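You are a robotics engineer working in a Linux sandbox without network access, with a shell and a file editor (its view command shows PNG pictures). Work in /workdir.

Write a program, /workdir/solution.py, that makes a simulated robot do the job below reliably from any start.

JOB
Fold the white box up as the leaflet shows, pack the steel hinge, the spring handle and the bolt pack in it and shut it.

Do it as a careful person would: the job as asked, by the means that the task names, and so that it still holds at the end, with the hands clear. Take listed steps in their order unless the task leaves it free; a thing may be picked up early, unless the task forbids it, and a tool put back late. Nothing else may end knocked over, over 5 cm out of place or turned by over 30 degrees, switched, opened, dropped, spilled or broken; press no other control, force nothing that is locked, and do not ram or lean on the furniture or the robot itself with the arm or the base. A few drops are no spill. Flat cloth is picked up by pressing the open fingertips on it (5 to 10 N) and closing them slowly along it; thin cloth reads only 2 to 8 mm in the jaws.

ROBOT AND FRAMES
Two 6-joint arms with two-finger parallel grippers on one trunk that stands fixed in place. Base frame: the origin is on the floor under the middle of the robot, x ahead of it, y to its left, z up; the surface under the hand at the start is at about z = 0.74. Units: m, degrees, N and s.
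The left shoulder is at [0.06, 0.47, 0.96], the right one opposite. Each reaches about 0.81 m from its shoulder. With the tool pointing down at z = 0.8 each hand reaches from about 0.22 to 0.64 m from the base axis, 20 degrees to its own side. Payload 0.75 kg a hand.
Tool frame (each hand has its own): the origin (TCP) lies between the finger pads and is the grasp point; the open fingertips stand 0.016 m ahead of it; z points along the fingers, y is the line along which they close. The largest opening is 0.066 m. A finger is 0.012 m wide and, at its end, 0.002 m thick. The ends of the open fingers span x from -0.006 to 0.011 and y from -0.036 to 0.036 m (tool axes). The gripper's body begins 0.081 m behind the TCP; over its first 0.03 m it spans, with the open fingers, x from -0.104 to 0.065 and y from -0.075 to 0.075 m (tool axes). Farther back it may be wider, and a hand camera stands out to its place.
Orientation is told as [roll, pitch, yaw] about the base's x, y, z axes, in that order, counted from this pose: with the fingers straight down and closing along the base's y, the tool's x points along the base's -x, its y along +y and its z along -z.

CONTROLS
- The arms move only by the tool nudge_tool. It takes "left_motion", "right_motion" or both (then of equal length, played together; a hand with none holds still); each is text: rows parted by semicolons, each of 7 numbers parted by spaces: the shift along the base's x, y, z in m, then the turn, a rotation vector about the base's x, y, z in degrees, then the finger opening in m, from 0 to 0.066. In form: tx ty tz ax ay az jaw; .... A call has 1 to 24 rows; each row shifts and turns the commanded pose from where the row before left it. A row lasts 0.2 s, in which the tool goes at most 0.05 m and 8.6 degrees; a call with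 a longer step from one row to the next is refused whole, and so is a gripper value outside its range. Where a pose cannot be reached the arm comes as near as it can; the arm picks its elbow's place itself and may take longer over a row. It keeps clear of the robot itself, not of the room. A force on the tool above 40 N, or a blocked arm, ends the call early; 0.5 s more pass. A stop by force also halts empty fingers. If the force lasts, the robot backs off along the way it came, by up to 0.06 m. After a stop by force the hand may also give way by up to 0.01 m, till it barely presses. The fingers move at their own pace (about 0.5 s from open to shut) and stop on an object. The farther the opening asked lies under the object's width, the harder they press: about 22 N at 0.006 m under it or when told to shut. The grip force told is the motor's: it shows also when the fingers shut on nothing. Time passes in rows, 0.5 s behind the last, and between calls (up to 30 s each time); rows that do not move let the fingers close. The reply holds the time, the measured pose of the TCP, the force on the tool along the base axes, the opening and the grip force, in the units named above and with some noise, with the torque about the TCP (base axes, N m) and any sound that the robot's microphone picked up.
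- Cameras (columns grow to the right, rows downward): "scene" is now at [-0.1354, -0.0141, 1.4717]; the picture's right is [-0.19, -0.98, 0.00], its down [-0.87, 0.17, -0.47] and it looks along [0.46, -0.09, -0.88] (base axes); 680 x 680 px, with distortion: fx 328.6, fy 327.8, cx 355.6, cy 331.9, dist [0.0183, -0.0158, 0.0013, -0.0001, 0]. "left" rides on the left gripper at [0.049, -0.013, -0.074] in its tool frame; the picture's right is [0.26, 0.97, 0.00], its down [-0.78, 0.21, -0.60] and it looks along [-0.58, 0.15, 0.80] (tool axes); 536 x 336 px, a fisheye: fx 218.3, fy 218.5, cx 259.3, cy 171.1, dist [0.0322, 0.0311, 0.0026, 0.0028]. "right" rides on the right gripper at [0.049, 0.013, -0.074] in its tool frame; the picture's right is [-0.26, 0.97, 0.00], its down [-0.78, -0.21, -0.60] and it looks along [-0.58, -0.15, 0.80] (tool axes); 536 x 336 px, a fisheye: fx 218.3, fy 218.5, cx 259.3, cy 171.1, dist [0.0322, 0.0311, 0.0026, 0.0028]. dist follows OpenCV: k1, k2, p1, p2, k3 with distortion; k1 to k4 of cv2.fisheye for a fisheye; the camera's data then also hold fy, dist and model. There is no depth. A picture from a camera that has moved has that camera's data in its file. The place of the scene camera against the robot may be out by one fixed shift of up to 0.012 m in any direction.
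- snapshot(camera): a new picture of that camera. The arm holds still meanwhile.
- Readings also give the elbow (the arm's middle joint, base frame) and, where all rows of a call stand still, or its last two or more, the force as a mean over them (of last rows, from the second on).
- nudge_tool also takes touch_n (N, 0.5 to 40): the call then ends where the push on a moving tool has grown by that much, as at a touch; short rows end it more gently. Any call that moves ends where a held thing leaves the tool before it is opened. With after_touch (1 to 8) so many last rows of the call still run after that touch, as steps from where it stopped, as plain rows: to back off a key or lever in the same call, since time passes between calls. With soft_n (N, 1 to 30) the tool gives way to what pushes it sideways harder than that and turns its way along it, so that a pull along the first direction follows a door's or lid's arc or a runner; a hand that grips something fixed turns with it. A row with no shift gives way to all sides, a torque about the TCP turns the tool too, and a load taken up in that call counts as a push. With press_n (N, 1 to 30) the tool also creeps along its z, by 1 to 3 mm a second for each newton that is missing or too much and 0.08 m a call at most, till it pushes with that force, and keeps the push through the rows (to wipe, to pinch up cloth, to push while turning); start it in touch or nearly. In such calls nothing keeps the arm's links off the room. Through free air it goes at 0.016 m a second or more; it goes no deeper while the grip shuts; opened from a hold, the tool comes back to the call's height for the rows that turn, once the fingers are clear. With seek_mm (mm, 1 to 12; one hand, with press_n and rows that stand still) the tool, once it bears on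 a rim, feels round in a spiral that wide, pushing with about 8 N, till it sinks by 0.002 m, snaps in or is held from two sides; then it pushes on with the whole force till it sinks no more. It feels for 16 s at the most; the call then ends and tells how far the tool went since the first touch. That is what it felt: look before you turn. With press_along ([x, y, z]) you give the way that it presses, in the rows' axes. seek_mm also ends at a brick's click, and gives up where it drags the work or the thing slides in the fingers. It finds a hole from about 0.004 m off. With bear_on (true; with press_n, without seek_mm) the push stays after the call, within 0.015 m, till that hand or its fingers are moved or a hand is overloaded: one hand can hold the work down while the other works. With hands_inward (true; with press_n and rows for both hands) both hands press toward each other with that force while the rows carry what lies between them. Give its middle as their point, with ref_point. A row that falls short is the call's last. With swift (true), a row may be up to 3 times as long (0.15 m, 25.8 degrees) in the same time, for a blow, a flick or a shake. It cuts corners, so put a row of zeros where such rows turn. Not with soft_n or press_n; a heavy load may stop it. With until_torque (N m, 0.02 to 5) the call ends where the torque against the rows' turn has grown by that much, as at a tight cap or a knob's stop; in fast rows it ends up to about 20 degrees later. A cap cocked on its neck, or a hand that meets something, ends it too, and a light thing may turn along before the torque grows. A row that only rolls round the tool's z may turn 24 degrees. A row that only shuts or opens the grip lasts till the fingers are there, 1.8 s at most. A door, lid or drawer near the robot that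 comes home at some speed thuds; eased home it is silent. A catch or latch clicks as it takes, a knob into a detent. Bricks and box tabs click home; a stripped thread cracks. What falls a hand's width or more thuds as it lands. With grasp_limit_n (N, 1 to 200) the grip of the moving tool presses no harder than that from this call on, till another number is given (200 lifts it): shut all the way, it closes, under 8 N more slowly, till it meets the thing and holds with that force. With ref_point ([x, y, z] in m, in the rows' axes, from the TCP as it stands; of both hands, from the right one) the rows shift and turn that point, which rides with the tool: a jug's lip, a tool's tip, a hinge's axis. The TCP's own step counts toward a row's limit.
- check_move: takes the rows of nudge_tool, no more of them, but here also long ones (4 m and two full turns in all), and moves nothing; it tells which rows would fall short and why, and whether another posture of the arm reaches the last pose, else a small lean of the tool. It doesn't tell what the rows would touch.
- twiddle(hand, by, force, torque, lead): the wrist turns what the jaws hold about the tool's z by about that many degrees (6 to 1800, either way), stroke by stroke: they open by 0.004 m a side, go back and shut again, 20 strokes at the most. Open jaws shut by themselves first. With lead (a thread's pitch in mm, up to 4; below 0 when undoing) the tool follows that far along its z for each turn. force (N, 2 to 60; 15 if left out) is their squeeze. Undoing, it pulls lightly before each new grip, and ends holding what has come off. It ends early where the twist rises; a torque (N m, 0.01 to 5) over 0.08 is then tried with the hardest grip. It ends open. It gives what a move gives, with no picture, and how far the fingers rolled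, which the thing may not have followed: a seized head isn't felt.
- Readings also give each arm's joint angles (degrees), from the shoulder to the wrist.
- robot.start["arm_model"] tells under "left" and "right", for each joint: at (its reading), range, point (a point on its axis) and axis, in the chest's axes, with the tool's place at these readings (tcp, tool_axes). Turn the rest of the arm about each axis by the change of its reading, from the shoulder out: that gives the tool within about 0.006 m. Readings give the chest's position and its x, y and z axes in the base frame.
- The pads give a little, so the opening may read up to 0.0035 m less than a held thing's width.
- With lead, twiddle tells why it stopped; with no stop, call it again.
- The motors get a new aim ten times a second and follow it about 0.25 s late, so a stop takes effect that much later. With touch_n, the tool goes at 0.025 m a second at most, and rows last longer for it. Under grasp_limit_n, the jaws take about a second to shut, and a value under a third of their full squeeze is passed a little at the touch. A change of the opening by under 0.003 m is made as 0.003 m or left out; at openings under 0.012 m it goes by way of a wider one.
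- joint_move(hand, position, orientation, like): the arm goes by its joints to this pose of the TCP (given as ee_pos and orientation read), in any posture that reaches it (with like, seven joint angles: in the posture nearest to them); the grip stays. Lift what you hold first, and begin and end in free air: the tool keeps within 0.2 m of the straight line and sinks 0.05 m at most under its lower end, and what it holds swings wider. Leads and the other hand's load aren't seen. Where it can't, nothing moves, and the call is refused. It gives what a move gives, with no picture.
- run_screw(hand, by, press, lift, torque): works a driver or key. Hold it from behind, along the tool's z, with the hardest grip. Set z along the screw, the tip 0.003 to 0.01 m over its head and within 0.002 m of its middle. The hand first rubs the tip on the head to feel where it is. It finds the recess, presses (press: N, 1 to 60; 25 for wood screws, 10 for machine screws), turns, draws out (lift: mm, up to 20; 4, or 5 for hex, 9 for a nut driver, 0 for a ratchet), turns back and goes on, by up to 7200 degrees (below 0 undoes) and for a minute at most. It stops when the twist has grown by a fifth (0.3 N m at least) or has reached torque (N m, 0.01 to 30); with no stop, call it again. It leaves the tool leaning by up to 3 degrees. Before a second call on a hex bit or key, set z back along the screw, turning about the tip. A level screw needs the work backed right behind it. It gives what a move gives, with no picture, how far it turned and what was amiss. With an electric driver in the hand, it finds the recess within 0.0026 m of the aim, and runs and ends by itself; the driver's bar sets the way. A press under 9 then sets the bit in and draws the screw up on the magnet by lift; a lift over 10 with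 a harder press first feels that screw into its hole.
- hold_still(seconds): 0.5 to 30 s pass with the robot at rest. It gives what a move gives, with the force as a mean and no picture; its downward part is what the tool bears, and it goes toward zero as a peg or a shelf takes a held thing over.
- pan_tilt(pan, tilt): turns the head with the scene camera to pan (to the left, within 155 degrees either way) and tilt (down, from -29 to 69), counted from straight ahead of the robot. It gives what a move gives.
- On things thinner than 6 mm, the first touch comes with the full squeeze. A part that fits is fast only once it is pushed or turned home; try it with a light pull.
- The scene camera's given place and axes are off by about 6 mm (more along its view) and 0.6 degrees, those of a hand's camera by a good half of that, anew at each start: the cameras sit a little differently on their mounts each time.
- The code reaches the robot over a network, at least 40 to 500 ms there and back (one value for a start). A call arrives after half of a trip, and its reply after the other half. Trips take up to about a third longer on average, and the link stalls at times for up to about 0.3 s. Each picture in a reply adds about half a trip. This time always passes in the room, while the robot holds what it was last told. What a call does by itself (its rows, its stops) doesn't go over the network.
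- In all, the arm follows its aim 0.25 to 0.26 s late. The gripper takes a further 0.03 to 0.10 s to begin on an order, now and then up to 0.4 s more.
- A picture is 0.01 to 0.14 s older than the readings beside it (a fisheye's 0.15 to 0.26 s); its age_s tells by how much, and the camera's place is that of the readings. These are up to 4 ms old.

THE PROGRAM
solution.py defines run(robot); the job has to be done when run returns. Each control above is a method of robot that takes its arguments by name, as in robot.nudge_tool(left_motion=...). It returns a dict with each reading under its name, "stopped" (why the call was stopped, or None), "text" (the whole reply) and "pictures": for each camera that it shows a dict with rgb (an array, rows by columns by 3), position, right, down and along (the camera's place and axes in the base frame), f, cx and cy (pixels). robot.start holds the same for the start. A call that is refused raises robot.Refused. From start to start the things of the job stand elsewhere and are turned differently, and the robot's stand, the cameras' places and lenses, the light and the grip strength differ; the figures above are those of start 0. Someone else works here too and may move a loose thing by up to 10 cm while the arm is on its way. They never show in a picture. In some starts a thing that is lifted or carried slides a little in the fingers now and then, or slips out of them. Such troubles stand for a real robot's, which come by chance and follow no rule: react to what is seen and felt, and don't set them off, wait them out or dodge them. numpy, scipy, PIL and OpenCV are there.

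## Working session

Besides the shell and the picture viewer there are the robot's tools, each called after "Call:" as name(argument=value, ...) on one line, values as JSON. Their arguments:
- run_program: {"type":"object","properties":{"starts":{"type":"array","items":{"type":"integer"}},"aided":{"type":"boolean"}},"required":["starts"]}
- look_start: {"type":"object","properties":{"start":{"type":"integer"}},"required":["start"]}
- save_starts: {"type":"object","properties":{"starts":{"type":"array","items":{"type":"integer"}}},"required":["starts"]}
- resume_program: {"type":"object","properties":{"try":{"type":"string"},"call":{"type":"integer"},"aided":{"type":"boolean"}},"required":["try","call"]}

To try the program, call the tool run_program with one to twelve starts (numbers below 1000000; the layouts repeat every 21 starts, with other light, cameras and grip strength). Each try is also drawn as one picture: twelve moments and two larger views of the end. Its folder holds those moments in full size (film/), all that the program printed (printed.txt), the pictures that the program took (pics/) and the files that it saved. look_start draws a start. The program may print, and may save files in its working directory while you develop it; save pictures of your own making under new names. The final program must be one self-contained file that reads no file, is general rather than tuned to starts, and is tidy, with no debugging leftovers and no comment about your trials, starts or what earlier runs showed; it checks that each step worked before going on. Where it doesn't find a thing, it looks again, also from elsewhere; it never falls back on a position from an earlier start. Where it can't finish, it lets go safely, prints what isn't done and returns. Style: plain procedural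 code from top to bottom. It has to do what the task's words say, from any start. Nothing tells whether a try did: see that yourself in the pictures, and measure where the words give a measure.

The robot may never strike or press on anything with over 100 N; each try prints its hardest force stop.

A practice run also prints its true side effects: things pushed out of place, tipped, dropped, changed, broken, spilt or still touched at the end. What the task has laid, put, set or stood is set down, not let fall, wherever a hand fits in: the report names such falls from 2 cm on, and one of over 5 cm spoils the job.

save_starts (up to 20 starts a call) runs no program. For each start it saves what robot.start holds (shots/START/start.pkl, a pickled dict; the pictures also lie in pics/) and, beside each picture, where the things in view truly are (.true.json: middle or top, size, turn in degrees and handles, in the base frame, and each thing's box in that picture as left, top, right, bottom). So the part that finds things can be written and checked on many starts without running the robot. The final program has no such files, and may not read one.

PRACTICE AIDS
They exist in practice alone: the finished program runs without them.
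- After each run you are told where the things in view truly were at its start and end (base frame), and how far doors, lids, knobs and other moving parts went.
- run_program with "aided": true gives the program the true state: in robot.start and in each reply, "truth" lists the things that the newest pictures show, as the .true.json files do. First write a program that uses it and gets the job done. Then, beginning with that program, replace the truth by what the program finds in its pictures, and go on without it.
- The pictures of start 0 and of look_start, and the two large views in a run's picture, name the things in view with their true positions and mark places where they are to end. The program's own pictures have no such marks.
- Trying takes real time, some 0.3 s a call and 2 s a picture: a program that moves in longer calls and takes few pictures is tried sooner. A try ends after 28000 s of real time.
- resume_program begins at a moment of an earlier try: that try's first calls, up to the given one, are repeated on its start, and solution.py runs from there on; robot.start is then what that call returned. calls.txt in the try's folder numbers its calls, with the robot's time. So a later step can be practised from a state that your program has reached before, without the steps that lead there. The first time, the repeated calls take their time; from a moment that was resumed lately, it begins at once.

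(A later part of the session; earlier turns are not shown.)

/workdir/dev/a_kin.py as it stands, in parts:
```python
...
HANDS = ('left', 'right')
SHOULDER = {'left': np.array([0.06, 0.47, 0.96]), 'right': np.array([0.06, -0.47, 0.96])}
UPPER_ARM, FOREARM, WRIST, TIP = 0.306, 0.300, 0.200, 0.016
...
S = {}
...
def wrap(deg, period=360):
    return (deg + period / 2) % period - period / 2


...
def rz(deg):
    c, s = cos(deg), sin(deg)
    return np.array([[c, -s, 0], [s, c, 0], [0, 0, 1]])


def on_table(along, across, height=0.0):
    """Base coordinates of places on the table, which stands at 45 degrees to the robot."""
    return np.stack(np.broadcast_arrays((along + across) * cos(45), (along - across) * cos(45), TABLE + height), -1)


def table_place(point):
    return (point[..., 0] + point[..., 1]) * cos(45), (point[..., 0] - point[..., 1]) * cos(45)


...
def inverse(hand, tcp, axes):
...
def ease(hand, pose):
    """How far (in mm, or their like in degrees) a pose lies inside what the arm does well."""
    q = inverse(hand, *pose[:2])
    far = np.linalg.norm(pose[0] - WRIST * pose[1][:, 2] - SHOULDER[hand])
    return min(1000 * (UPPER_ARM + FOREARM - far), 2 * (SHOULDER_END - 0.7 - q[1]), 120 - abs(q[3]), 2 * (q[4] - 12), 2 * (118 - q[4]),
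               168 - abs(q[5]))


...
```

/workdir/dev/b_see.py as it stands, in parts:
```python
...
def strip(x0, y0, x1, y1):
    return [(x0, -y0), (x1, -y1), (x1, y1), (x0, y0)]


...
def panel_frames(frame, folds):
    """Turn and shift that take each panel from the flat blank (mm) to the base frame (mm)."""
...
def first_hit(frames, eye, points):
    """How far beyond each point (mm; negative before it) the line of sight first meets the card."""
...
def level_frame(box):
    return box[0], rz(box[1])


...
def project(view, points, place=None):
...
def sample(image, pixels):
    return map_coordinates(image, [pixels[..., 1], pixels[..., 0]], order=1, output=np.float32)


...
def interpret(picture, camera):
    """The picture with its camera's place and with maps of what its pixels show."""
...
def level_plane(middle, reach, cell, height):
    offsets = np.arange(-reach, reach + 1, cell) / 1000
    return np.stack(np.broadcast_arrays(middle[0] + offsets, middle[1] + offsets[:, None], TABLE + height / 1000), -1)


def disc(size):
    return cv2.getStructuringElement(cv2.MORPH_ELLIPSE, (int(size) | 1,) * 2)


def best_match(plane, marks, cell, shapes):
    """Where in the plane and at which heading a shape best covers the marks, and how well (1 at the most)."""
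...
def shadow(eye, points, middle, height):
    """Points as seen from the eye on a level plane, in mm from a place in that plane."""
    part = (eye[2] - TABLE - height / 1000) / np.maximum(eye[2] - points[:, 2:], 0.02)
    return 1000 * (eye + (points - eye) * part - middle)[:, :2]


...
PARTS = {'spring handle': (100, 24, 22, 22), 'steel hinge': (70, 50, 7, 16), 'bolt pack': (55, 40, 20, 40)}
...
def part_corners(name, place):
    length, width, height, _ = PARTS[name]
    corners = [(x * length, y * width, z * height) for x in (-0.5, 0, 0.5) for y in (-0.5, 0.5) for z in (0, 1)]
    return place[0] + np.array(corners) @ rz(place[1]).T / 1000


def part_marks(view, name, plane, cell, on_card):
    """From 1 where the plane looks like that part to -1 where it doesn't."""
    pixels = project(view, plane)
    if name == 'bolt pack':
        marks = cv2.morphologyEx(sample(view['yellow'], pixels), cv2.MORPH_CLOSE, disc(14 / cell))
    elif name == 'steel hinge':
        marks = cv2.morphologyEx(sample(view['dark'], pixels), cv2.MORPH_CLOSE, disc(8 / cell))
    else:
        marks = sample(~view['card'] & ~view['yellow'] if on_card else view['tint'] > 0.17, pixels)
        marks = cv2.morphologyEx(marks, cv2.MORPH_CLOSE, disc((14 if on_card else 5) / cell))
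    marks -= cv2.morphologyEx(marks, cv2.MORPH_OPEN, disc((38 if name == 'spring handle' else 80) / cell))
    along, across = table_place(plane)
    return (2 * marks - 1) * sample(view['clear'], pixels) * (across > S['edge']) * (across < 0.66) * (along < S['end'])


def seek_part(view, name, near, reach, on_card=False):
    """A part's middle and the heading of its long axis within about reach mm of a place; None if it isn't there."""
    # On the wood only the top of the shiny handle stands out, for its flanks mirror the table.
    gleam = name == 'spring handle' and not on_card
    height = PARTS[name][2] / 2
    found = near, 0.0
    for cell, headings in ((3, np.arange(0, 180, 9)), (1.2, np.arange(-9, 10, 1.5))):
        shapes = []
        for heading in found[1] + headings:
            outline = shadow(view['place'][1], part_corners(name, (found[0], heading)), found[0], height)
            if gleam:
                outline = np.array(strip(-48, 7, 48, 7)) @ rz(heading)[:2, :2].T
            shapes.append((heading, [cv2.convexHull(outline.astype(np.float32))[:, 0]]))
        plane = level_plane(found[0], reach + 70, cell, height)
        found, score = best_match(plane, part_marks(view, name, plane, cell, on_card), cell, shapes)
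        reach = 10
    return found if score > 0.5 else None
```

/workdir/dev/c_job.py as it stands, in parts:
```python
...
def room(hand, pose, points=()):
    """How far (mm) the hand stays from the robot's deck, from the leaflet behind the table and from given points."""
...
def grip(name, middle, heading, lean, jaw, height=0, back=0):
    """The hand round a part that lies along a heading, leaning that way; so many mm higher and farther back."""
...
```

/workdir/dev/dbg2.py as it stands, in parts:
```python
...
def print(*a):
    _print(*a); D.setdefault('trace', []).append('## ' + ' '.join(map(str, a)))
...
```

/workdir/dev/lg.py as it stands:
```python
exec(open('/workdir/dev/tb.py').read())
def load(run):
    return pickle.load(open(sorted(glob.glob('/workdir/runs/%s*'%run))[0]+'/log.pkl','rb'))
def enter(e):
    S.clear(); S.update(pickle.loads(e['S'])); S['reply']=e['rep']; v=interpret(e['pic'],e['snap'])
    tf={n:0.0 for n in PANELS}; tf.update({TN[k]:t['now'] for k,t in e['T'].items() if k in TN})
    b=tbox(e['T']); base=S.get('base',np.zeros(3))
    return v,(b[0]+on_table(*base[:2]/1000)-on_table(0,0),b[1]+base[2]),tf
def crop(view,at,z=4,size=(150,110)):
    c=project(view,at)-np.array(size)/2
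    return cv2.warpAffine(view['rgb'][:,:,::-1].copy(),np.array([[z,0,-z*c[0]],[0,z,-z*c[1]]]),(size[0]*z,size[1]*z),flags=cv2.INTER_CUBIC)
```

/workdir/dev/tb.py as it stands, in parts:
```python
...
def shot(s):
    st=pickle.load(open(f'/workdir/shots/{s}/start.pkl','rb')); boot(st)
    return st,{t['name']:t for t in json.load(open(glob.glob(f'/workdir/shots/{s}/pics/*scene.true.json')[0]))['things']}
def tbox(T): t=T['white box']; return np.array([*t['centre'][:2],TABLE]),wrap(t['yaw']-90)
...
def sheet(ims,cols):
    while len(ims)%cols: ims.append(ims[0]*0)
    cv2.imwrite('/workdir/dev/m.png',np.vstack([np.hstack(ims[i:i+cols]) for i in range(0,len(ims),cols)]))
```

```bash
cd /workdir; ls runs | tail -8; ls runs/055_start5 runs/055_start5/pics | head -80; cat runs/055_start5/printed.txt; cat runs/055_start5/trace.txt | cut -c1-250 | head -60; cat dev/tb.py
```

```text
050_start5
051_start5
052_start5
053_start15
053_start5
053_start9
054_start5
055_start5
runs/055_start5:
calls.txt
film
film.png
log.pkl
pics
printed.txt
solution.py
states.pkl
trace.txt

runs/055_start5/pics:
384_scene.json
384_scene.png
385_scene.json
385_scene.png
388_right.json
388_right.png
397_scene.json
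397_scene.png
400_right.json
400_right.png
409_scene.json
409_scene.png
410_scene.json
410_scene.png
415_scene.json
415_scene.png
418_left.json
418_left.png
422_right.json
422_right.png
424_scene.json
424_scene.png
429_scene.json
429_scene.png
432_left.json
432_left.png
436_right.json
436_right.png
438_scene.json
438_scene.png
439_scene.json
439_scene.png
444_scene.json
444_scene.png
447_left.json
447_left.png
451_left.json
451_left.png
460_scene.json
460_scene.png
461_scene.json
461_scene.png
466_scene.json
466_scene.png
469_left.json
469_left.png
473_right.json
473_right.png
479_scene.json
479_scene.png
480_scene.json
480_scene.png
485_scene.json
485_scene.png
488_left.json
488_left.png
492_right.json
492_right.png
== pack 337
338 look s 0,-0,0 BW~28 LID~0 | s288 n269 a74 RS89 RF90 LF90 FW90 WT82 IW97 LID10 LW61 RW59 FL54
   !! 342 ['stopped in row 9 (right hand): the force on the tool passed its limit at 40 N (the readings are from after the stop); the commanded pose is now the measured one']
Trouble while trying to pack: stopped in row 9 (right hand): the force on the tool passed its limit at 40 N (the readings are from after the stop); the commanded pose is now the measured one
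350 look s 0,-0,0 BW~28 LID~0 | s288 n269 a74 RS89 LS89 RF90 LF90 RB85 LB84 FW90 WT82 IW97 BW23 LID10 LW61 RW59 FL54
361 carry spring handle right (0, 44) to 260,289 was off 6,5
362 look s 0,-0,-0 BW~28 LID~0 | s291 n266 a77 RS89 LS89 RF90 LF90 RB85 LB84 FW90 WT82 IW97 BW22 LID10 LW61 RW59 FL54
390 carry spring handle right (220, 0) to 259,279 was off 14,-2
412 carry steel hinge left (180, 4) to 324,279 was off 6,-4
413 look s -0,-0,-1 BW~28 LID~0 | s291 n266 a77 RS89 LS89 RF90 LF90 RB85 LB84 FW90 WT82 IW97 BW22 LID10 LW61 RW59 FL54
Trouble while trying to pack: the spring handle was not found
432 look s 0,-0,-1 BW~28 LID~0 | s291 n266 a77 RS89 LS89 RF90 LF90 RB85 LB84 FW90 WT82 IW97 BW22 LID10 LW61 RW59 FL54
Trouble while trying to pack: the spring handle was not found
FAILED pack
end 450 s291 n266 a77 RS89 LS89 RF90 LF90 RB85 LB84 FW90 WT82 IW97 BW22 LID10 LW61 RW59 FL54
## == pack 337
## 338 look s 0,-0,0 BW~28 LID~0 | s288 n269 a74 RS89 RF90 LF90 FW90 WT82 IW97 LID10 LW61 RW59 FL54
339   s288 n269 a74 RS89 LS89 RF90 LF90 RB85 LB84 FW90 WT82 IW97 BW23 LID10 LW61 RW59 FL54 | r -58,-242,96 e -3,1,-5 F -4,4,2 j66
##    !! 342 ['stopped in row 9 (right hand): the force on the tool passed its limit at 40 N (the readings are from after the stop); the commanded pose is now the measured one']
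## Trouble while trying to pack: stopped in row 9 (right hand): the force on the tool passed its limit at 40 N (the readings are from after the stop); the commanded pose is now the measured one
344   s288 n269 a74 RS89 LS89 RF90 LF90 RB85 LB84 FW90 WT82 IW97 BW23 LID10 LW61 RW59 FL54 | l 261,161,224 e 0,-2,4 F 0,-0,2 j66
345   s288 n269 a74 RS89 LS89 RF90 LF90 RB85 LB84 FW90 WT82 IW97 BW23 LID10 LW61 RW59 FL54 | r -6,-285,6 e 1,0,2 F -4,4,0 j63
346   s288 n269 a74 RS89 LS89 RF90 LF90 RB85 LB84 FW90 WT82 IW97 BW23 LID10 LW61 RW59 FL54 | r -36,-260,55 e 1,-2,7 F 8,-7,-4 j63
347   s288 n269 a74 RS89 LS89 RF90 LF90 RB85 LB84 FW90 WT82 IW97 BW23 LID10 LW61 RW59 FL54 | r -35,-260,117 e 2,-3,9 F 1,-2,-4 j63
349   s288 n269 a74 RS89 LS89 RF90 LF90 RB85 LB84 FW90 WT82 IW97 BW23 LID10 LW61 RW59 FL54 | r -413,-22,242 e 0,2,2 F 2,-2,1 j66
## 350 look s 0,-0,0 BW~28 LID~0 | s288 n269 a74 RS89 LS89 RF90 LF90 RB85 LB84 FW90 WT82 IW97 BW23 LID10 LW61 RW59 FL54
351   s288 n269 a74 RS89 LS89 RF90 LF90 RB85 LB84 FW90 WT82 IW97 BW23 LID10 LW61 RW59 FL54 | r -56,-241,95 e -1,2,-6 F -5,4,2 j66
354   s288 n269 a74 RS89 LS89 RF90 LF90 RB85 LB84 FW90 WT82 IW97 BW23 LID10 LW61 RW59 FL54 | r -3,-285,4 e -2,2,-4 F -13,11,7 j48
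355   s288 n269 a74 RS89 LS89 RF90 LF90 RB85 LB84 FW90 WT82 IW97 BW23 LID10 LW61 RW59 FL54 | r -2,-287,4 e -1,1,-3 F -10,7,4 j23
356   s288 n269 a74 RS89 LS89 RF90 LF90 RB85 LB84 FW90 WT82 IW97 BW23 LID10 LW61 RW59 FL54 | r -3,-284,72 e -2,3,-15 F 4,-3,-6 j23
357   s288 n269 a74 RS89 LS89 RF90 LF90 RB85 LB84 FW90 WT82 IW97 BW23 LID10 LW61 RW59 FL54 | r -37,-18,77 e -3,2,-11 F 9,-1,-5 j23
358   s296 n267 a74 RS89 LS89 RF90 LF90 RB85 LB84 FW90 WT82 IW97 BW22 LID10 LW61 RW59 FL54 | r -26,-21,24 e 8,-1,13 F -10,2,21 j23
359   s297 n267 a74 RS89 LS89 RF90 LF90 RB85 LB84 FW90 WT82 IW97 BW22 LID10 LW61 RW59 FL54 | r -24,-22,29 e 9,-2,18 F 1,0,4 j33
360   s291 n266 a77 RS89 LS89 RF90 LF90 RB85 LB84 FW90 WT82 IW97 BW22 LID10 LW61 RW59 FL54 | r -36,8,113 e -2,0,-6 F 1,1,-4 j33
361   s291 n266 a77 RS89 LS89 RF90 LF90 RB85 LB84 FW90 WT82 IW97 BW22 LID10 LW61 RW59 FL54 | r -414,-22,242 e -0,2,2 F 3,-2,2 j66
## 361 carry spring handle right (0, 44) to 260,289 was off 6,5
## 362 look s 0,-0,-0 BW~28 LID~0 | s291 n266 a77 RS89 LS89 RF90 LF90 RB85 LB84 FW90 WT82 IW97 BW22 LID10 LW61 RW59 FL54
365   s291 n266 a77 RS89 LS89 RF90 LF90 RB85 LB84 FW90 WT82 IW97 BW22 LID10 LW61 RW59 FL54 | l 262,150,224 e -1,-1,4 F -1,-1,2 j66
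367   s291 n266 a77 RS89 LS89 RF90 LF90 RB85 LB84 FW90 WT82 IW97 BW22 LID10 LW61 RW59 FL54 | r -419,-7,238 e -1,-0,-2 F -1,3,-1 j66
369   s291 n266 a77 RS89 LS89 RF90 LF90 RB85 LB84 FW90 WT82 IW97 BW22 LID10 LW61 RW59 FL54 | l 67,-109,261 e -0,1,1 F 5,7,-4 j66
372   s291 n266 a77 RS89 LS89 RF90 LF90 RB85 LB84 FW90 WT82 IW97 BW22 LID10 LW61 RW59 FL54 | l 263,148,230 e -1,-2,10 F -2,-5,1 j66
373   s291 n266 a77 RS89 LS89 RF90 LF90 RB85 LB84 FW90 WT82 IW97 BW22 LID10 LW61 RW59 FL54 | r -89,-87,117 e -1,2,-5 F -7,6,-1 j66
376   s291 n266 a77 RS89 LS89 RF90 LF90 RB85 LB84 FW90 WT82 IW97 BW22 LID10 LW61 RW59 FL54 | r -417,-6,243 e 1,2,3 F 1,-3,2 j66
379   s291 n266 a77 RS89 LS89 RF90 LF90 RB85 LB84 FW90 WT82 IW97 BW22 LID10 LW61 RW59 FL54 | l 264,149,224 e 0,-2,4 F 0,-0,2 j66
381   s291 n266 a77 RS89 LS89 RF90 LF90 RB85 LB84 FW90 WT82 IW97 BW22 LID10 LW61 RW59 FL54 | r -418,-6,239 e 0,1,-1 F -0,0,2 j66
383   s291 n266 a77 RS89 LS89 RF90 LF90 RB85 LB84 FW90 WT82 IW97 BW22 LID10 LW61 RW59 FL54 | l -7,5,262 e -2,1,2 F 5,4,-2 j66
386   s291 n266 a77 RS89 LS89 RF90 LF90 RB85 LB84 FW90 WT82 IW97 BW22 LID10 LW61 RW59 FL54 | l 261,149,228 e -2,-2,8 F -2,-4,0 j66
387   s291 n266 a77 RS89 LS89 RF90 LF90 RB85 LB84 FW90 WT82 IW97 BW22 LID10 LW61 RW59 FL54 | r -190,-21,258 e -2,1,-2 F -3,2,-1 j66
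390   s291 n266 a77 RS89 LS89 RF90 LF90 RB85 LB84 FW90 WT82 IW97 BW22 LID10 LW61 RW59 FL54 | r -419,-5,244 e -1,3,4 F 3,-3,0 j66
## 390 carry spring handle right (220, 0) to 259,279 was off 14,-2
394   s291 n266 a77 RS89 LS89 RF90 LF90 RB85 LB84 FW90 WT82 IW97 BW22 LID10 LW61 RW59 FL54 | l 261,150,224 e -2,-1,4 F -1,1,2 j66
396   s291 n266 a77 RS89 LS89 RF90 LF90 RB85 LB84 FW90 WT82 IW97 BW22 LID10 LW61 RW59 FL54 | r -418,-6,237 e -0,2,-3 F -1,3,-2 j66
398   s291 n266 a77 RS89 LS89 RF90 LF90 RB85 LB84 FW90 WT82 IW97 BW22 LID10 LW61 RW59 FL54 | l 43,81,263 e -3,1,3 F 4,4,-0 j66
401   s291 n266 a77 RS89 LS89 RF90 LF90 RB85 LB84 FW90 WT82 IW97 BW22 LID10 LW61 RW59 FL54 | l 263,149,227 e -1,-1,7 F -2,-5,-0 j66
402   s291 n266 a77 RS89 LS89 RF90 LF90 RB85 LB84 FW90 WT82 IW97 BW22 LID10 LW61 RW59 FL54 | l 238,-148,126 e 0,-1,2 F 2,10,-1 j66
405   s291 n266 a77 RS89 LS89 RF90 LF90 RB85 LB84 FW90 WT82 IW97 BW22 LID10 LW61 RW59 FL54 | l 237,-156,6 e -1,-2,2 F 2,9,2 j42
406   s291 n266 a77 RS89 LS89 RF90 LF90 RB85 LB84 FW90 WT82 IW97 BW22 LID10 LW61 RW59 FL54 | l 237,-157,6 e -1,-4,2 F 1,1,2 j17
407   s291 n266 a77 RS89 LS89 RF90 LF90 RB85 LB84 FW90 WT82 IW97 BW22 LID10 LW61 RW59 FL54 | l 238,-153,78 e -0,0,-6 F -1,-2,-6 j17
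408   s291 n266 a77 RS89 LS89 RF90 LF90 RB85 LB84 FW90 WT82 IW97 BW22 LID10 LW61 RW59 FL54 | l 24,-35,81 e -1,-0,-3 F -2,-3,-0 j17
409   s291 n266 a77 RS89 LS89 RF90 LF90 RB85 LB84 FW90 WT82 IW97 BW22 LID10 LW61 RW59 FL54 | l 25,-36,8 e -0,-0,1 F 2,2,6 j17
410   s291 n266 a77 RS89 LS89 RF90 LF90 RB85 LB84 FW90 WT82 IW97 BW22 LID10 LW61 RW59 FL54 | l 25,-36,7 e -1,-1,0 F 1,2,5 j27
411   s291 n266 a77 RS89 LS89 RF90 LF90 RB85 LB84 FW90 WT82 IW97 BW22 LID10 LW61 RW59 FL54 | l 24,-37,124 e 1,-2,-3 F -3,-2,-3 j27
412   s291 n266 a77 RS89 LS89 RF90 LF90 RB85 LB84 FW90 WT82 IW97 BW22 LID10 LW61 RW59 FL54 | l 262,149,226 e -2,-2,6 F -2,-3,1 j66
## 412 carry steel hinge left (180, 4) to 324,279 was off 6,-4
## 413 look s -0,-0,-1 BW~28 LID~0 | s291 n266 a77 RS89 LS89 RF90 LF90 RB85 LB84 FW90 WT82 IW97 BW22 LID10 LW61 RW59 FL54
416   s291 n266 a77 RS89 LS89 RF90 LF90 RB85 LB84 FW90 WT82 IW97 BW22 LID10 LW61 RW59 FL54 | l 262,150,223 e -1,-2,3 F -1,-1,2 j66
418   s291 n266 a77 RS89 LS89 RF90 LF90 RB85 LB84 FW90 WT82 IW97 BW22 LID10 LW61 RW59 FL54 | r -420,-9,240 e -2,0,-0 F 1,-4,2 j66
420   s291 n266 a77 RS89 LS89 RF90 LF90 RB85 LB84 FW90 WT82 IW97 BW22 LID10 LW61 RW59 FL54 | l 48,80,264 e -1,-1,4 F 3,5,-1 j66
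423   s291 n266 a77 RS89 LS89 RF90 LF90 RB85 LB84 FW90 WT82 IW97 BW22 LID10 LW61 RW59 FL54 | l 264,149,227 e 0,-3,7 F -1,-5,-1 j66
424   s291 n266 a77 RS89 LS89 RF90 LF90 RB85 LB84 FW90 WT82 IW97 BW22 LID10 LW61 RW59 FL54 | r -146,39,259 e -1,1,-1 F -5,2,-1 j66
427   s291 n266 a77 RS89 LS89 RF90 LF90 RB85 LB84 FW90 WT82 IW97 BW22 LID10 LW61 RW59 FL54 | r -417,-7,242 e 1,2,2 F 2,-3,0 j66
## Trouble while trying to pack: the spring handle was not found
429   s291 n266 a77 RS89 LS89 RF90 LF90 RB85 LB84 FW90 WT82 IW97 BW22 LID10 LW61 RW59 FL54 | l 264,152,224 e 1,-0,4 F -1,-0,3 j66
431   s291 n266 a77 RS89 LS89 RF90 LF90 RB85 LB84 FW90 WT82 IW97 BW22 LID10 LW61 RW59 FL54 | r -418,-7,238 e -0,2,-2 F -0,1,1 j66
## 432 look s 0,-0,-1 BW~28 LID~0 | s291 n266 a77 RS89 LS89 RF90 LF90 RB85 LB84 FW90 WT82 IW97 BW22 LID10 LW61 RW59 FL54
import pickle,glob,json,time,sys
exec(open('/workdir/dev/a_kin.py').read()+open('/workdir/dev/b_see.py').read()+open('/workdir/dev/c_job.py').read()+open('/workdir/dev/d_fold.py').read())
np.set_printoptions(precision=2,suppress=True,linewidth=200)
TN={'right side':'near side','left side':'far side','right front ear':'near front ear','left front ear':'far front ear','right back ear':'near back ear','left back ear':'far back ear','front wall':'front wall','wall top':'wall top','inner wall':'inner wall','back wall':'back wall','lid':'lid','left lid wing':'far wing','right lid wing':'near wing','lid flap':'flap'}
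def given(p):
    u,_,v=np.linalg.svd([p['right'],p['down'],p['along']]); return u@v,np.array(p['position'],float)
def boot(st):
    S.clear(); S.update(reply=st,errors={'left':np.zeros(16),'right':np.zeros(16),'scene':np.zeros(6)},wood={},parts={},edge=0.191,end=0.62,folds={n:0.0 for n in PANELS},mount={'scene':given(st['pictures']['scene'])})
    for h in HANDS:
        p,R=reading(h); a,e=given(st['pictures'][h]); S['mount'][h]=(a@R,R.T@(e-p))
def shot(s):
    st=pickle.load(open(f'/workdir/shots/{s}/start.pkl','rb')); boot(st)
    return st,{t['name']:t for t in json.load(open(glob.glob(f'/workdir/shots/{s}/pics/*scene.true.json')[0]))['things']}
def tbox(T): t=T['white box']; return np.array([*t['centre'][:2],TABLE]),wrap(t['yaw']-90)
def overlay(view,box,folds,z=3,size=(180,150),at=None):
    fr=panel_frames(level_frame(box) if np.ndim(box[1])==0 else box,folds); pa,fl,px,no,ba=visible_edges(view,fr,range(15))
    c=project(view,at if at is not None else box[0]+[0,-0.04,0.03])-np.array(size)/2
    im=cv2.warpAffine(view['rgb'][:,:,::-1].copy(),np.array([[z,0,-z*c[0]],[0,z,-z*c[1]]]),(size[0]*z,size[1]*z),flags=cv2.INTER_CUBIC)
    for p,b in zip(px,ba): cv2.circle(im,tuple(np.round((p-c)*z).astype(int).tolist()),1,(255,0,0) if b else (0,0,255),-1)
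    return im
def sheet(ims,cols):
    while len(ims)%cols: ims.append(ims[0]*0)
    cv2.imwrite('/workdir/dev/m.png',np.vstack([np.hstack(ims[i:i+cols]) for i in range(0,len(ims),cols)]))
```

View /workdir/runs/055_start5/pics/439_scene.png

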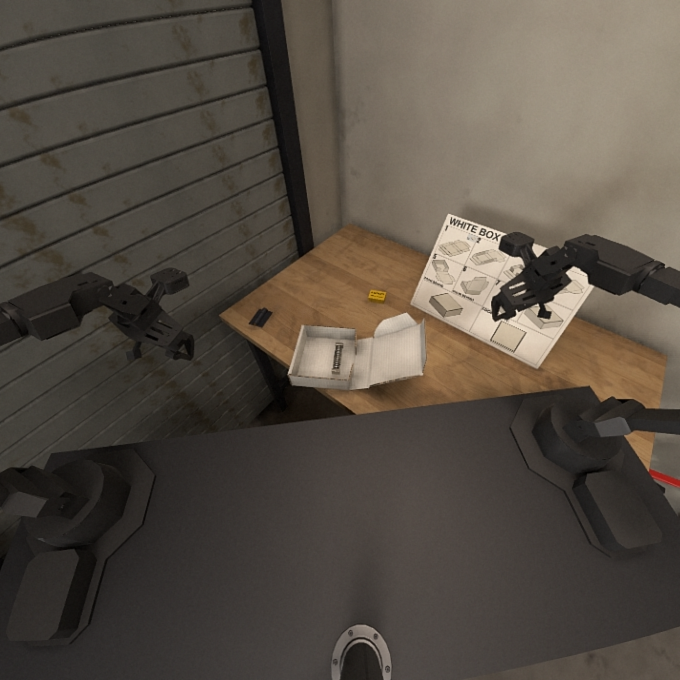

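```bash
cd /workdir/dev; cat t12.py; cat t6.py; sed -n 335,350p ../runs/055_start5/calls.txt | cut -c1-400
```

```text
exec(open('tb.py').read())
for s in range(20):
    st,T=shot(s); S['box']=tbox(T); S['end']=0.65
    for n in PARTS: S['parts'][n]=(np.array([*T[n]['centre'][:2],TABLE]),T[n]['yaw'])
    o='%2d '%s; sw=swept_by_work(); tree=cKDTree(sw[:,:2]); t=time.time()
    v=interpret(st['pictures']['scene'],'scene'); v['clear']|=True; v['wood']|=True
    def fp(n,sw,e=32): return free_places(n,v,np.concatenate([sw]+[part_corners(k,p) for k,p in S['parts'].items() if k!=n]),e)
    for it in range(4):
        way=[n for n in PARTS if clearance(n,*S['parts'][n],tree)<12]
        if not way: break
        n,h,tu,le,g,least=max([(n,*plan_carry(n,fp(n,sw))) for n in way],key=lambda p:min(p[-1],5)); S['parts'][n]=g
    S['box']=(on_table(0.285,0.262),74); S['folds'].update({'near side':89,'far side':89,'near front ear':90,'far front ear':90,'near back ear':85,'far back ear':85,'front wall':90,'wall top':82,'inner wall':98,'back wall':23,'lid':10,'near wing':60,'far wing':60,'flap':54})
    brought=[]
    for it in range(9):
        packed=[n for n in PARTS if in_tray(n)]
        if len(packed)==3: break
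        plans=[(n,*plan_carry(n,dict.fromkeys(HANDS,free_slots(n,packed)))) for n in PARTS if n not in packed]
        n,h,tu,le,g,least=max(plans,key=lambda p:min(p[-1],1)); k=''
        if least<=(-8 if n in brought else float(sys.argv[1])):
            k='NEAR(%.0f)'%least; h,tu,le,g,least=plan_carry(n,fp(n,box_edges(S['box']),70)); brought.append(n)
        S['parts'][n]=g; x,y,_=in_box_axes(g[0]); o+=' | %s%s %s %d,%d (%.0f,%.0f) m%.0f'%(k,n.split()[1][:3],h[0],tu,le,x,y,least)
    print(o,'t%.1f'%(time.time()-t))
from tb import *
for s in range(20):
    st,T=shot(s); S['box']=tbox(T); S['end']=0.65
    for n in PARTS: S['parts'][n]=(np.array([*T[n]['centre'][:2],TABLE]),T[n]['yaw'])
    o='%2d '%s+''.join('%d'%(ease(h,p)>0 and room(h,p)>10) for h in HANDS for p in [viewpoint(h,box_point((*a[0],0)),*a[1:]) for a in FIRST_SURVEY[h]])
    sw=swept_by_work(); tree=cKDTree(sw[:,:2]); t=time.time()
    for it in range(4):
        v=interpret(st['pictures']['scene'],'scene'); v['clear']|=True; v['wood']|=True
        way=[n for n in PARTS if clearance(n,*S['parts'][n],tree)<12]
        if not way: break
        def fp(n): return free_places(n,v,np.concatenate([sw]+[part_corners(k,p) for k,p in S['parts'].items() if k!=n]))
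        plans=[(n,*plan_carry(n,fp(n))) for n in way]
        n,h,tu,le,g,least=max(plans,key=lambda p:min(p[-1],5)); sty=(tu,le); S['parts'][n]=g
        o+=' | %s %s %s %.0f,%.0f m%.0f'%(n.split()[1][:3],h[0],sty,*(1000*np.array(table_place(g[0]))),least)
    print(o,'t%.1f'%(time.time()-t))
S['box']=work_places()[0]
for h in HANDS: print([(round(ease(h,p)),round(room(h,p))) for p in [viewpoint(h,box_point((*a[0],0)),*a[1:]) for a in SECOND_SURVEY[h]]])
335 664.8 s nudge_tool
336 667.0 s nudge_tool
337 667.1 s snapshot
338 667.3 s snapshot
339 672.4 s nudge_tool
340 673.5 s hold_still
341 673.6 s snapshot
342 676.4 s nudge_tool
343 677.2 s joint_move
344 678.1 s nudge_tool
345 679.1 s nudge_tool
346 680.9 s nudge_tool
347 683.0 s nudge_tool
348 683.8 s joint_move
349 687.6 s nudge_tool
350 687.7 s snapshot
```

```bash
cd /workdir/dev; cat > t13.py <<'E'
exec(open('lg.py').read())
L=load('055')
for i,e in enumerate(L): print(i,e['n'],e['snap'],end='; ')
print()
e=L[1]; v,b,tf=enter(e)
print({k:(np.round(p[0],3),round(p[1])) for k,p in S['parts'].items()})
for k in PARTS: print(k,e['T'][k]['centre'],e['T'][k]['yaw'],[round(np.linalg.norm((np.array(e['T'][k]['centre'])-SHOULDER[h])[:2]),3) for h in HANDS])
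n='spring handle'; m,hd=S['parts'][n]
for lean in (36,40,44,48,52):
  for fl in (0,180):
    p=grip(n,m,hd+fl,lean,48); far=np.linalg.norm(p[0]-WRIST*p[1][:,2]-SHOULDER['right'])
    if far<0.65: print(lean,fl,round(far,4),round(ease('right',p)),round(room('right',p)),inverse('right',*p[:2]))
ims=[]
for i,e in enumerate(L):
    if e['n']>360:
        v,b,tf=enter(e)
        if e['snap']=='scene': ims.append(crop(v,b[0],4,(100,80)))
        else: ims.append(crop(v,b[0],2,(200,160)))
sheet(ims[:16],4)
E
python3 t13.py
```

```text
0 338 scene; 1 341 right; 2 350 scene; 3 353 right; 4 362 scene; 5 363 scene; 6 368 scene; 7 371 left; 8 375 right; 9 377 scene; 10 382 scene; 11 385 left; 12 389 right; 13 391 scene; 14 392 scene; 15 397 scene; 16 400 left; 17 404 left; 18 413 scene; 19 414 scene; 20 419 scene; 21 422 left; 22 426 right; 23 432 scene; 24 433 scene; 25 438 scene; 26 441 left; 27 445 right; 
{'spring handle': (array([ 0.65, -0.07,  0.74]), 34), 'steel hinge': (array([0.59, 0.22, 0.74]), 154), 'bolt pack': (array([ 0.62, -0.17,  0.74]), 70)}
spring handle [0.659, -0.073, 0.752] -144.0 [np.float64(0.808), np.float64(0.719)]
steel hinge [0.593, 0.219, 0.749] -26.0 [np.float64(0.589), np.float64(0.871)]
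bolt pack [0.63, -0.174, 0.75] -111.0 [np.float64(0.86), np.float64(0.642)]
36 0 0.5989 -9 34 [33.7  73.66 28.91  0.71 41.43 -1.18]
40 0 0.588 -1 28 [33.69 69.45 39.29  1.01 31.27 -1.49]
44 0 0.5781 4 21 [33.67 67.05 46.24  1.49 22.72 -1.98]
48 0 0.5691 6 15 [33.65 65.58 51.53  2.44 14.91 -2.93]
52 0 0.5611 -9 8 [33.64 64.77 55.69  5.14  7.58 -5.63]
```

View /workdir/dev/m.png

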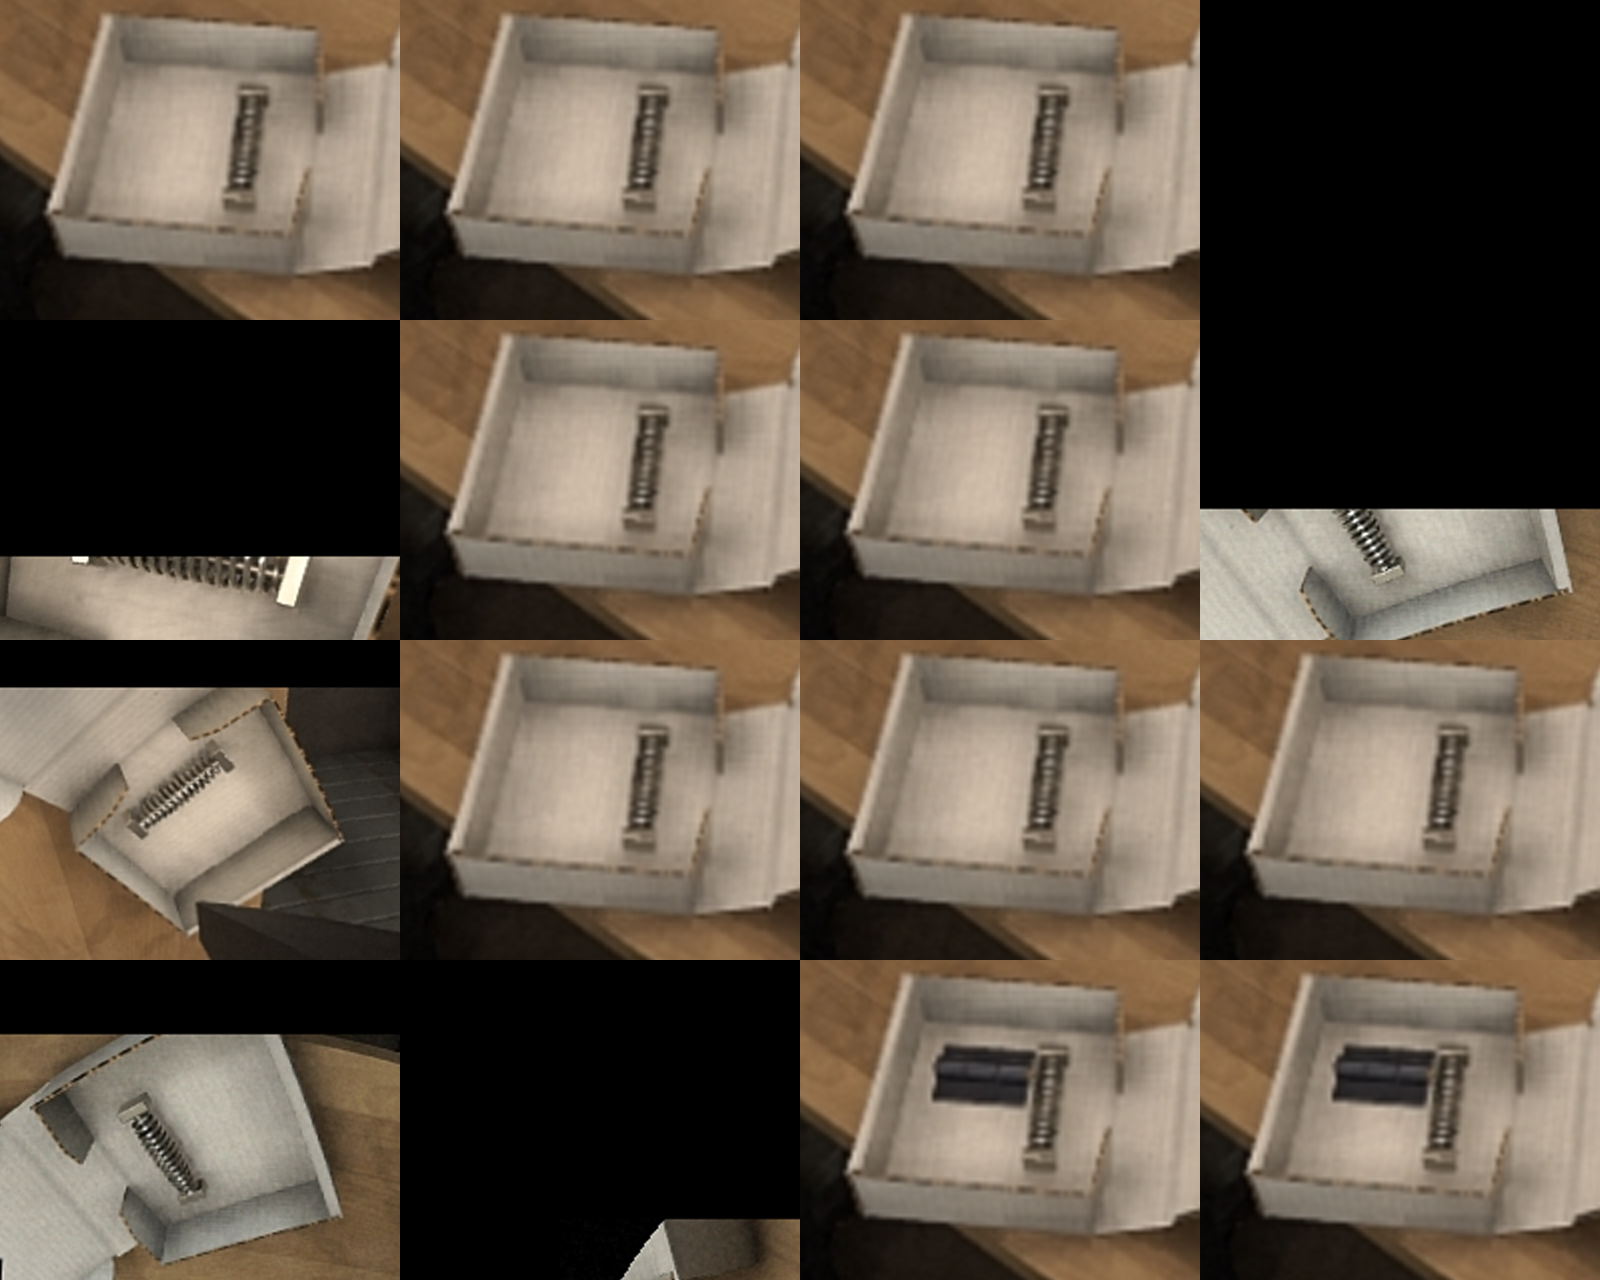

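```bash
cd /workdir/dev; python3 - <<'E'
import re
s=open('b_see.py').read()
a=s.index('def part_marks'); 
s=s[:a]+'''def part_marks(view, name, plane, cell, on_card):
    """From 1 where the plane looks like that part to -1 where it doesn't; 0 where the view can't tell."""
    pixels = project(view, plane)
    card = first_hit(panel_frames(level_frame(S['box']), S['folds']), view['place'][1], plane.reshape(-1, 3))
    card = card.reshape(plane.shape[:2])
    known = card > -8
    if name == 'bolt pack':
        marks, gaps = sample(view['yellow'], pixels), 14
    elif name == 'steel hinge':
        marks, gaps = sample(view['dark'], pixels), 8
    elif on_card:
        bright = sample(view['blue'], pixels)
        marks, gaps = np.float32(bright < 0.6 * cv2.dilate(bright, disc(20 / cell))) * (1 - sample(view['yellow'], pixels)), 9
        known &= np.isfinite(card)
    else:
        marks, gaps = sample(view['tint'] > 0.17, pixels), 5
        known = cv2.erode(np.isinf(card).astype(np.uint8), disc(10 / cell))
    marks = cv2.morphologyEx(marks, cv2.MORPH_CLOSE, disc(gaps / cell))
    marks -= cv2.morphologyEx(marks, cv2.MORPH_OPEN, disc((38 if name == 'spring handle' and not on_card else 80) / cell))
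    along, across = table_place(plane)
    return (2 * marks - 1) * known * sample(view['clear'], pixels) * (across > S['edge'] - 0.04) * (across < 0.66) * (along < S['end'])


'''+s[s.index('def seek_part'):]
s=s.replace("    return found if score > 0.5 else None\n","    S['score'] = score\n    return found if score > 0.5 else None\n")
open('b_see.py','w').write(s)
E
cat > t14.py <<'E'
exec(open('lg.py').read())
for run in sys.argv[1:]:
  L=load(run)
  for i,e in enumerate(L):
    if e['step'] not in ('pack','clear_the_way'): continue
    v,b,tf=enter(e); o='%d %s '%(e['n'],e['snap'][0]); t=time.time()
    for n in PARTS:
        for oc in ((False,True) if n=='spring handle' else (False,)):
            f=seek_part(v,n,on_table(0.3,0.42),300,oc); tr=e['T'].get(n)
            o+=' | %s%s %.2f'%(n.split()[1][:3],'C' if oc else '',S['score'])
            if f and tr: o+=' d%.0f a%.0f'%(1000*np.linalg.norm(f[0][:2]-tr['centre'][:2]),wrap(f[1]-tr['yaw'],180))
    print(o,'t%.1f'%(time.time()-t))
E
python3 t14.py 055
```

```text
338 s  | han 0.75 d5 a-2 | hanC 0.16 | hin 0.84 d7 a0 | pac 0.84 d6 a2 t0.6
341 r  | han 0.84 d6 a-2 | hanC 0.00 | hin 0.25 | pac 0.70 d6 a-3 t0.6
350 s  | han 0.75 d5 a-2 | hanC 0.16 | hin 0.84 d7 a2 | pac 0.84 d4 a3 t0.5
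353 r  | han 0.84 d5 a0 | hanC 0.00 | hin 0.25 | pac 0.73 d6 a-3 t0.6
362 s  | han 0.25 | hanC 0.46 | hin 0.84 d7 a4 | pac 0.83 d5 a4 t0.5
363 s  | han 0.34 | hanC 0.43 | hin 0.84 d8 a0 | pac 0.84 d4 a2 t0.6
368 s  | han 0.32 | hanC 0.43 | hin 0.84 d7 a0 | pac 0.85 d4 a2 t0.5
371 l  | han 0.20 | hanC 0.04 | hin 0.19 | pac 0.83 d5 a2 t0.5
375 r  | han 0.21 | hanC 0.20 | hin 0.35 | pac 0.19 t0.5
377 s  | han 0.30 | hanC 0.46 | hin 0.84 d7 a0 | pac 0.85 d4 a2 t0.5
382 s  | han 0.32 | hanC 0.46 | hin 0.83 d7 a2 | pac 0.84 d6 a9 t0.6
385 l  | han 0.19 | hanC 0.33 | hin 0.17 | pac 0.88 d5 a-3 t0.6
389 r  | han 0.20 | hanC 0.50 | hin 0.21 | pac 0.71 d2 a75 t0.6
391 s  | han 0.20 | hanC 0.44 | hin 0.84 d7 a0 | pac 0.84 d6 a0 t0.6
392 s  | han 0.31 | hanC 0.43 | hin 0.84 d7 a0 | pac 0.84 d6 a0 t0.6
397 s  | han 0.31 | hanC 0.41 | hin 0.84 d7 a0 | pac 0.84 d6 a3 t0.6
400 l  | han 0.20 | hanC 0.50 d5 a-6 | hin 0.88 d6 a0 | pac 0.79 d5 a-6 t0.5
404 l  | han 0.19 | hanC 0.00 | hin 0.94 d6 a0 | pac 0.19 t0.5
413 s  | han 0.37 | hanC 0.40 | hin 0.74 d5 a-2 | pac 0.84 d4 a3 t0.6
414 s  | han 0.21 | hanC 0.40 | hin 0.74 d5 a-2 | pac 0.85 d4 a2 t0.6
419 s  | han 0.27 | hanC 0.39 | hin 0.73 d5 a-2 | pac 0.84 d4 a0 t0.5
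422 l  | han 0.20 | hanC 0.47 | hin 0.78 d5 a-2 | pac 0.79 d6 a-4 t0.5
426 r  | han 0.20 | hanC 0.45 | hin 0.78 d5 a-4 | pac 0.87 d5 a3 t0.6
432 s  | han 0.29 | hanC 0.40 | hin 0.74 d5 a-2 | pac 0.84 d6 a3 t0.5
433 s  | han 0.24 | hanC 0.39 | hin 0.75 d5 a-2 | pac 0.84 d6 a0 t0.5
438 s  | han 0.26 | hanC 0.38 | hin 0.74 d5 a-2 | pac 0.85 d6 a3 t0.5
441 l  | han 0.21 | hanC 0.47 | hin 0.78 d5 a-2 | pac 0.82 d6 a-8 t0.6
445 r  | han 0.20 | hanC 0.45 | hin 0.81 d5 a-0 | pac 0.87 d4 a3 t0.7
```

```bash
cd /workdir/dev; cat > t15.py <<'E'
exec(open('lg.py').read())
L=load('055'); ims=[]
for i in (4,12,16,18,21,22):
    v,b,tf=enter(L[i]); plane=level_plane(b[0],120,1.2,11); px=project(v,plane)
    im=np.stack([sample(v['rgb'][...,k].astype(np.float32),px) for k in (2,1,0)],-1).astype(np.uint8)
    m=part_marks(v,'spring handle',plane,1.2,True)
    ims+= [im,np.repeat(((m+1)*127).astype(np.uint8)[...,None],3,2)]
sheet(ims,6)
E
python3 t15.py
```

```text
(no output)
```

View /workdir/dev/m.png

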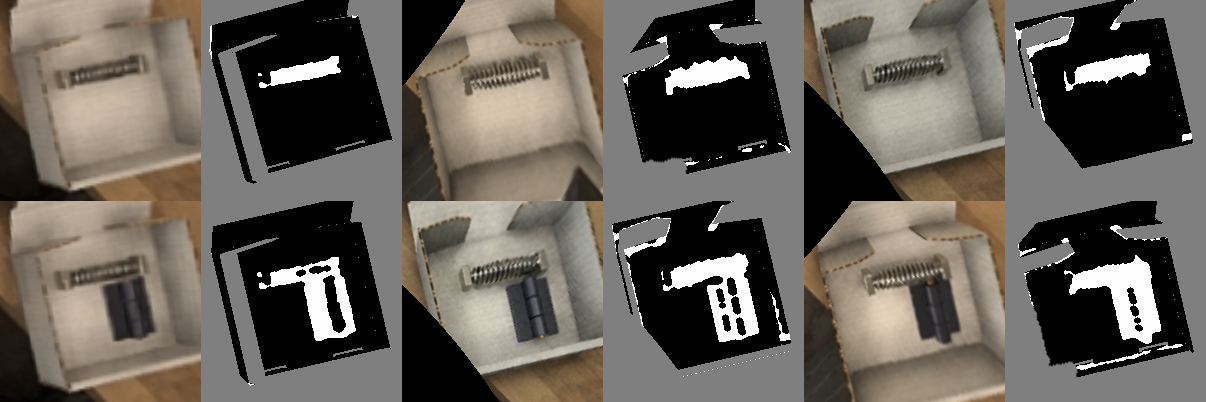

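```bash
cd /workdir/dev; python3 - <<'E'
s=open('b_see.py').read()
a=s.index('def part_marks'); 
s=s[:a]+'''def part_marks(view, name, plane, cell, on_card):
    """From 1 where the plane looks like that part to -1 where it doesn't; 0 where the view can't tell."""
    def blobs(marks, gaps, size=0):
        marks = cv2.morphologyEx(np.float32(marks), cv2.MORPH_CLOSE, disc(gaps / cell))
        return cv2.morphologyEx(marks, cv2.MORPH_OPEN, disc(size / cell))

    pixels = project(view, plane)
    dark, yellow, blue = (sample(view[key], pixels) for key in ('dark', 'yellow', 'blue'))
    card = first_hit(panel_frames(level_frame(S['box']), S['folds']), view['place'][1], plane.reshape(-1, 3))
    card = card.reshape(plane.shape[:2])
    if name != 'spring handle':
        marks = blobs(yellow, 14) if name == 'bolt pack' else blobs(dark, 8)
        marks, known = marks - blobs(marks, 0, 80), card > -8
    elif on_card:
        marks = blobs(blue < 0.65 * cv2.dilate(blue, disc(20 / cell)), 9)
        known = (card > -8) & np.isfinite(card) & (cv2.dilate(blobs(dark + yellow, 8, 32), disc(8 / cell)) < 0.5)
    else:
        marks = blobs(sample(view['tint'] > 0.17, pixels), 5)
        marks, known = marks - blobs(marks, 0, 38), cv2.erode(np.uint8(np.isinf(card)), disc(10 / cell))
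    along, across = table_place(plane)
    return (2 * marks - 1) * known * sample(view['clear'], pixels) * (across > S['edge'] - 0.04) * (across < 0.66) * (along < S['end'])


def seek_part(view, name, near, reach):
    """A part's middle and the heading of its long axis within about reach mm of a place; None if it isn't there."""
    height, best = PARTS[name][2] / 2, (0.5, None)
    for on_card in (False, True) if name == 'spring handle' else (False,):
        found = near, 0.0
        for cell, headings, around in ((3, np.arange(0, 180, 9), reach), (1.2, np.arange(-9, 10, 1.5), 10)):
            shapes = []
            for heading in found[1] + headings:
                outline = shadow(view['place'][1], part_corners(name, (found[0], heading)), found[0], height)
                # Only the middle of the shiny handle stands out, for its flanks mirror what it lies on.
                if name == 'spring handle':
                    outline = np.array(strip(-42, 9, 42, 9) if on_card else strip(-48, 7, 48, 7)) @ rz(heading)[:2, :2].T
                shapes.append((heading, [cv2.convexHull(outline.astype(np.float32))[:, 0]]))
            plane = level_plane(found[0], around + 70, cell, height)
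            found, score = best_match(plane, part_marks(view, name, plane, cell, on_card), cell, shapes)
        S.setdefault('score', []).append(score)
        best = max(best, (score, found), key=lambda match: match[0])
    return best[1]

'''
open('b_see.py','w').write(s)
E
cat > t14.py <<'E'
exec(open('lg.py').read())
for run in sys.argv[1:]:
  L=load(run)
  for i,e in enumerate(L):
    if e['step'] not in ('pack','clear_the_way'): continue
    v,b,tf=enter(e); o='%d %s '%(e['n'],e['snap'][0]); t=time.time()
    for n in PARTS:
            S['score']=[]; f=seek_part(v,n,on_table(0.3,0.42),300); tr=e['T'].get(n)
            o+=' | %s %s'%(n.split()[1][:3],' '.join('%.2f'%x for x in S['score']))
            if f and tr: o+=' d%.0f a%.0f'%(1000*np.linalg.norm(f[0][:2]-tr['centre'][:2]),wrap(f[1]-tr['yaw'],180))
    print(o)
E
python3 t14.py 055 | awk 'NR<6||NR%2==0'
cat > t16.py <<'E'
exec(open('tb.py').read())
for s in range(20):
    st,T=shot(s); S['box']=tbox(T); v=interpret(st['pictures']['scene'],'scene'); o='%2d'%s
    for n in PARTS:
            S['score']=[]; f=seek_part(v,n,on_table(0.3,0.42),300); tr=T[n]
            o+=' | %s'%(' '.join('%.2f'%x for x in S['score']))
            if f and tr: o+=' d%.0f a%.0f'%(1000*np.linalg.norm(f[0][:2]-tr['centre'][:2]),wrap(f[1]-tr['yaw'],180))
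    print(o)
E
python3 t16.py
```

```text
338 s  | han 0.75 0.30 d5 a-2 | hin 0.84 d7 a0 | pac 0.84 d6 a2
341 r  | han 0.84 0.00 d6 a-2 | hin 0.25 | pac 0.70 d6 a-3
350 s  | han 0.75 0.30 d5 a-2 | hin 0.84 d7 a2 | pac 0.84 d4 a3
353 r  | han 0.84 0.00 d5 a0 | hin 0.25 | pac 0.73 d6 a-3
362 s  | han 0.25 0.91 d1 a0 | hin 0.84 d7 a4 | pac 0.83 d5 a4
363 s  | han 0.34 0.87 d1 a0 | hin 0.84 d8 a0 | pac 0.84 d4 a2
371 l  | han 0.20 0.06 | hin 0.19 | pac 0.83 d5 a2
377 s  | han 0.30 0.91 d1 a0 | hin 0.84 d7 a0 | pac 0.85 d4 a2
385 l  | han 0.19 0.53 d5 a9 | hin 0.17 | pac 0.88 d5 a-3
391 s  | han 0.20 0.91 d1 a0 | hin 0.84 d7 a0 | pac 0.84 d6 a0
397 s  | han 0.31 0.87 d1 a0 | hin 0.84 d7 a0 | pac 0.84 d6 a3
404 l  | han 0.19 0.00 | hin 0.94 d6 a0 | pac 0.19
414 s  | han 0.21 0.70 d2 a-2 | hin 0.74 d5 a-2 | pac 0.85 d4 a2
422 l  | han 0.20 0.63 d7 a0 | hin 0.78 d5 a-2 | pac 0.79 d6 a-4
432 s  | han 0.29 0.70 d2 a-2 | hin 0.74 d5 a-2 | pac 0.84 d6 a3
438 s  | han 0.26 0.69 d2 a-2 | hin 0.74 d5 a-2 | pac 0.85 d6 a3
445 r  | han 0.20 0.70 d8 a-3 | hin 0.81 d5 a-0 | pac 0.87 d4 a3
 0 | 0.81 0.25 d8 a-0 | 0.86 d5 a2 | 0.87 d6 a-3
 1 | 0.80 0.32 d18 a-2 | 0.85 d19 a1 | 0.80 d21 a-2
 2 | 0.82 0.21 d14 a1 | 0.88 d13 a0 | 0.88 d12 a-0
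 3 | 0.71 0.26 d17 a0 | 0.86 d19 a0 | 0.89 d18 a2
 4 | 0.83 0.29 d10 a0 | 0.76 d10 a0 | 0.72 d9 a0
 5 | 0.22 0.34 | 0.22 | 0.84 d14 a0
 6 | 0.84 0.23 d3 a2 | 0.86 d5 a0 | 0.82 d2 a-0
 7 | 0.68 0.29 d12 a0 | 0.86 d13 a1 | 0.85 d14 a0
 8 | 0.45 0.31 | 0.61 d13 a3 | 0.21
 9 | 0.24 0.44 | 0.78 d7 a2 | 0.89 d12 a-0
10 | 0.69 0.38 d10 a4 | 0.89 d9 a-0 | 0.86 d10 a-1
11 | 0.66 0.41 d29 a-2 | 0.86 d28 a-0 | 0.89 d32 a-0
12 | 0.65 0.33 d20 a2 | 0.87 d18 a2 | 0.89 d22 a0
13 | 0.65 0.19 d11 a-1 | 0.86 d3 a-2 | 0.84 d1 a2
14 | 0.56 0.27 d8 a2 | 0.88 d7 a-0 | 0.89 d7 a0
15 | 0.85 0.20 d5 a-0 | 0.90 d3 a1 | 0.89 d6 a0
16 | 0.18 0.36 | 0.82 d22 a0 | 0.87 d25 a-2
17 | 0.75 0.32 d10 a-2 | 0.87 d8 a1 | 0.83 d8 a4
18 | 0.80 0.29 d10 a0 | 0.89 d6 a-0 | 0.90 d12 a-2
19 | 0.74 0.26 d26 a0 | 0.88 d29 a0 | 0.77 d29 a0
```

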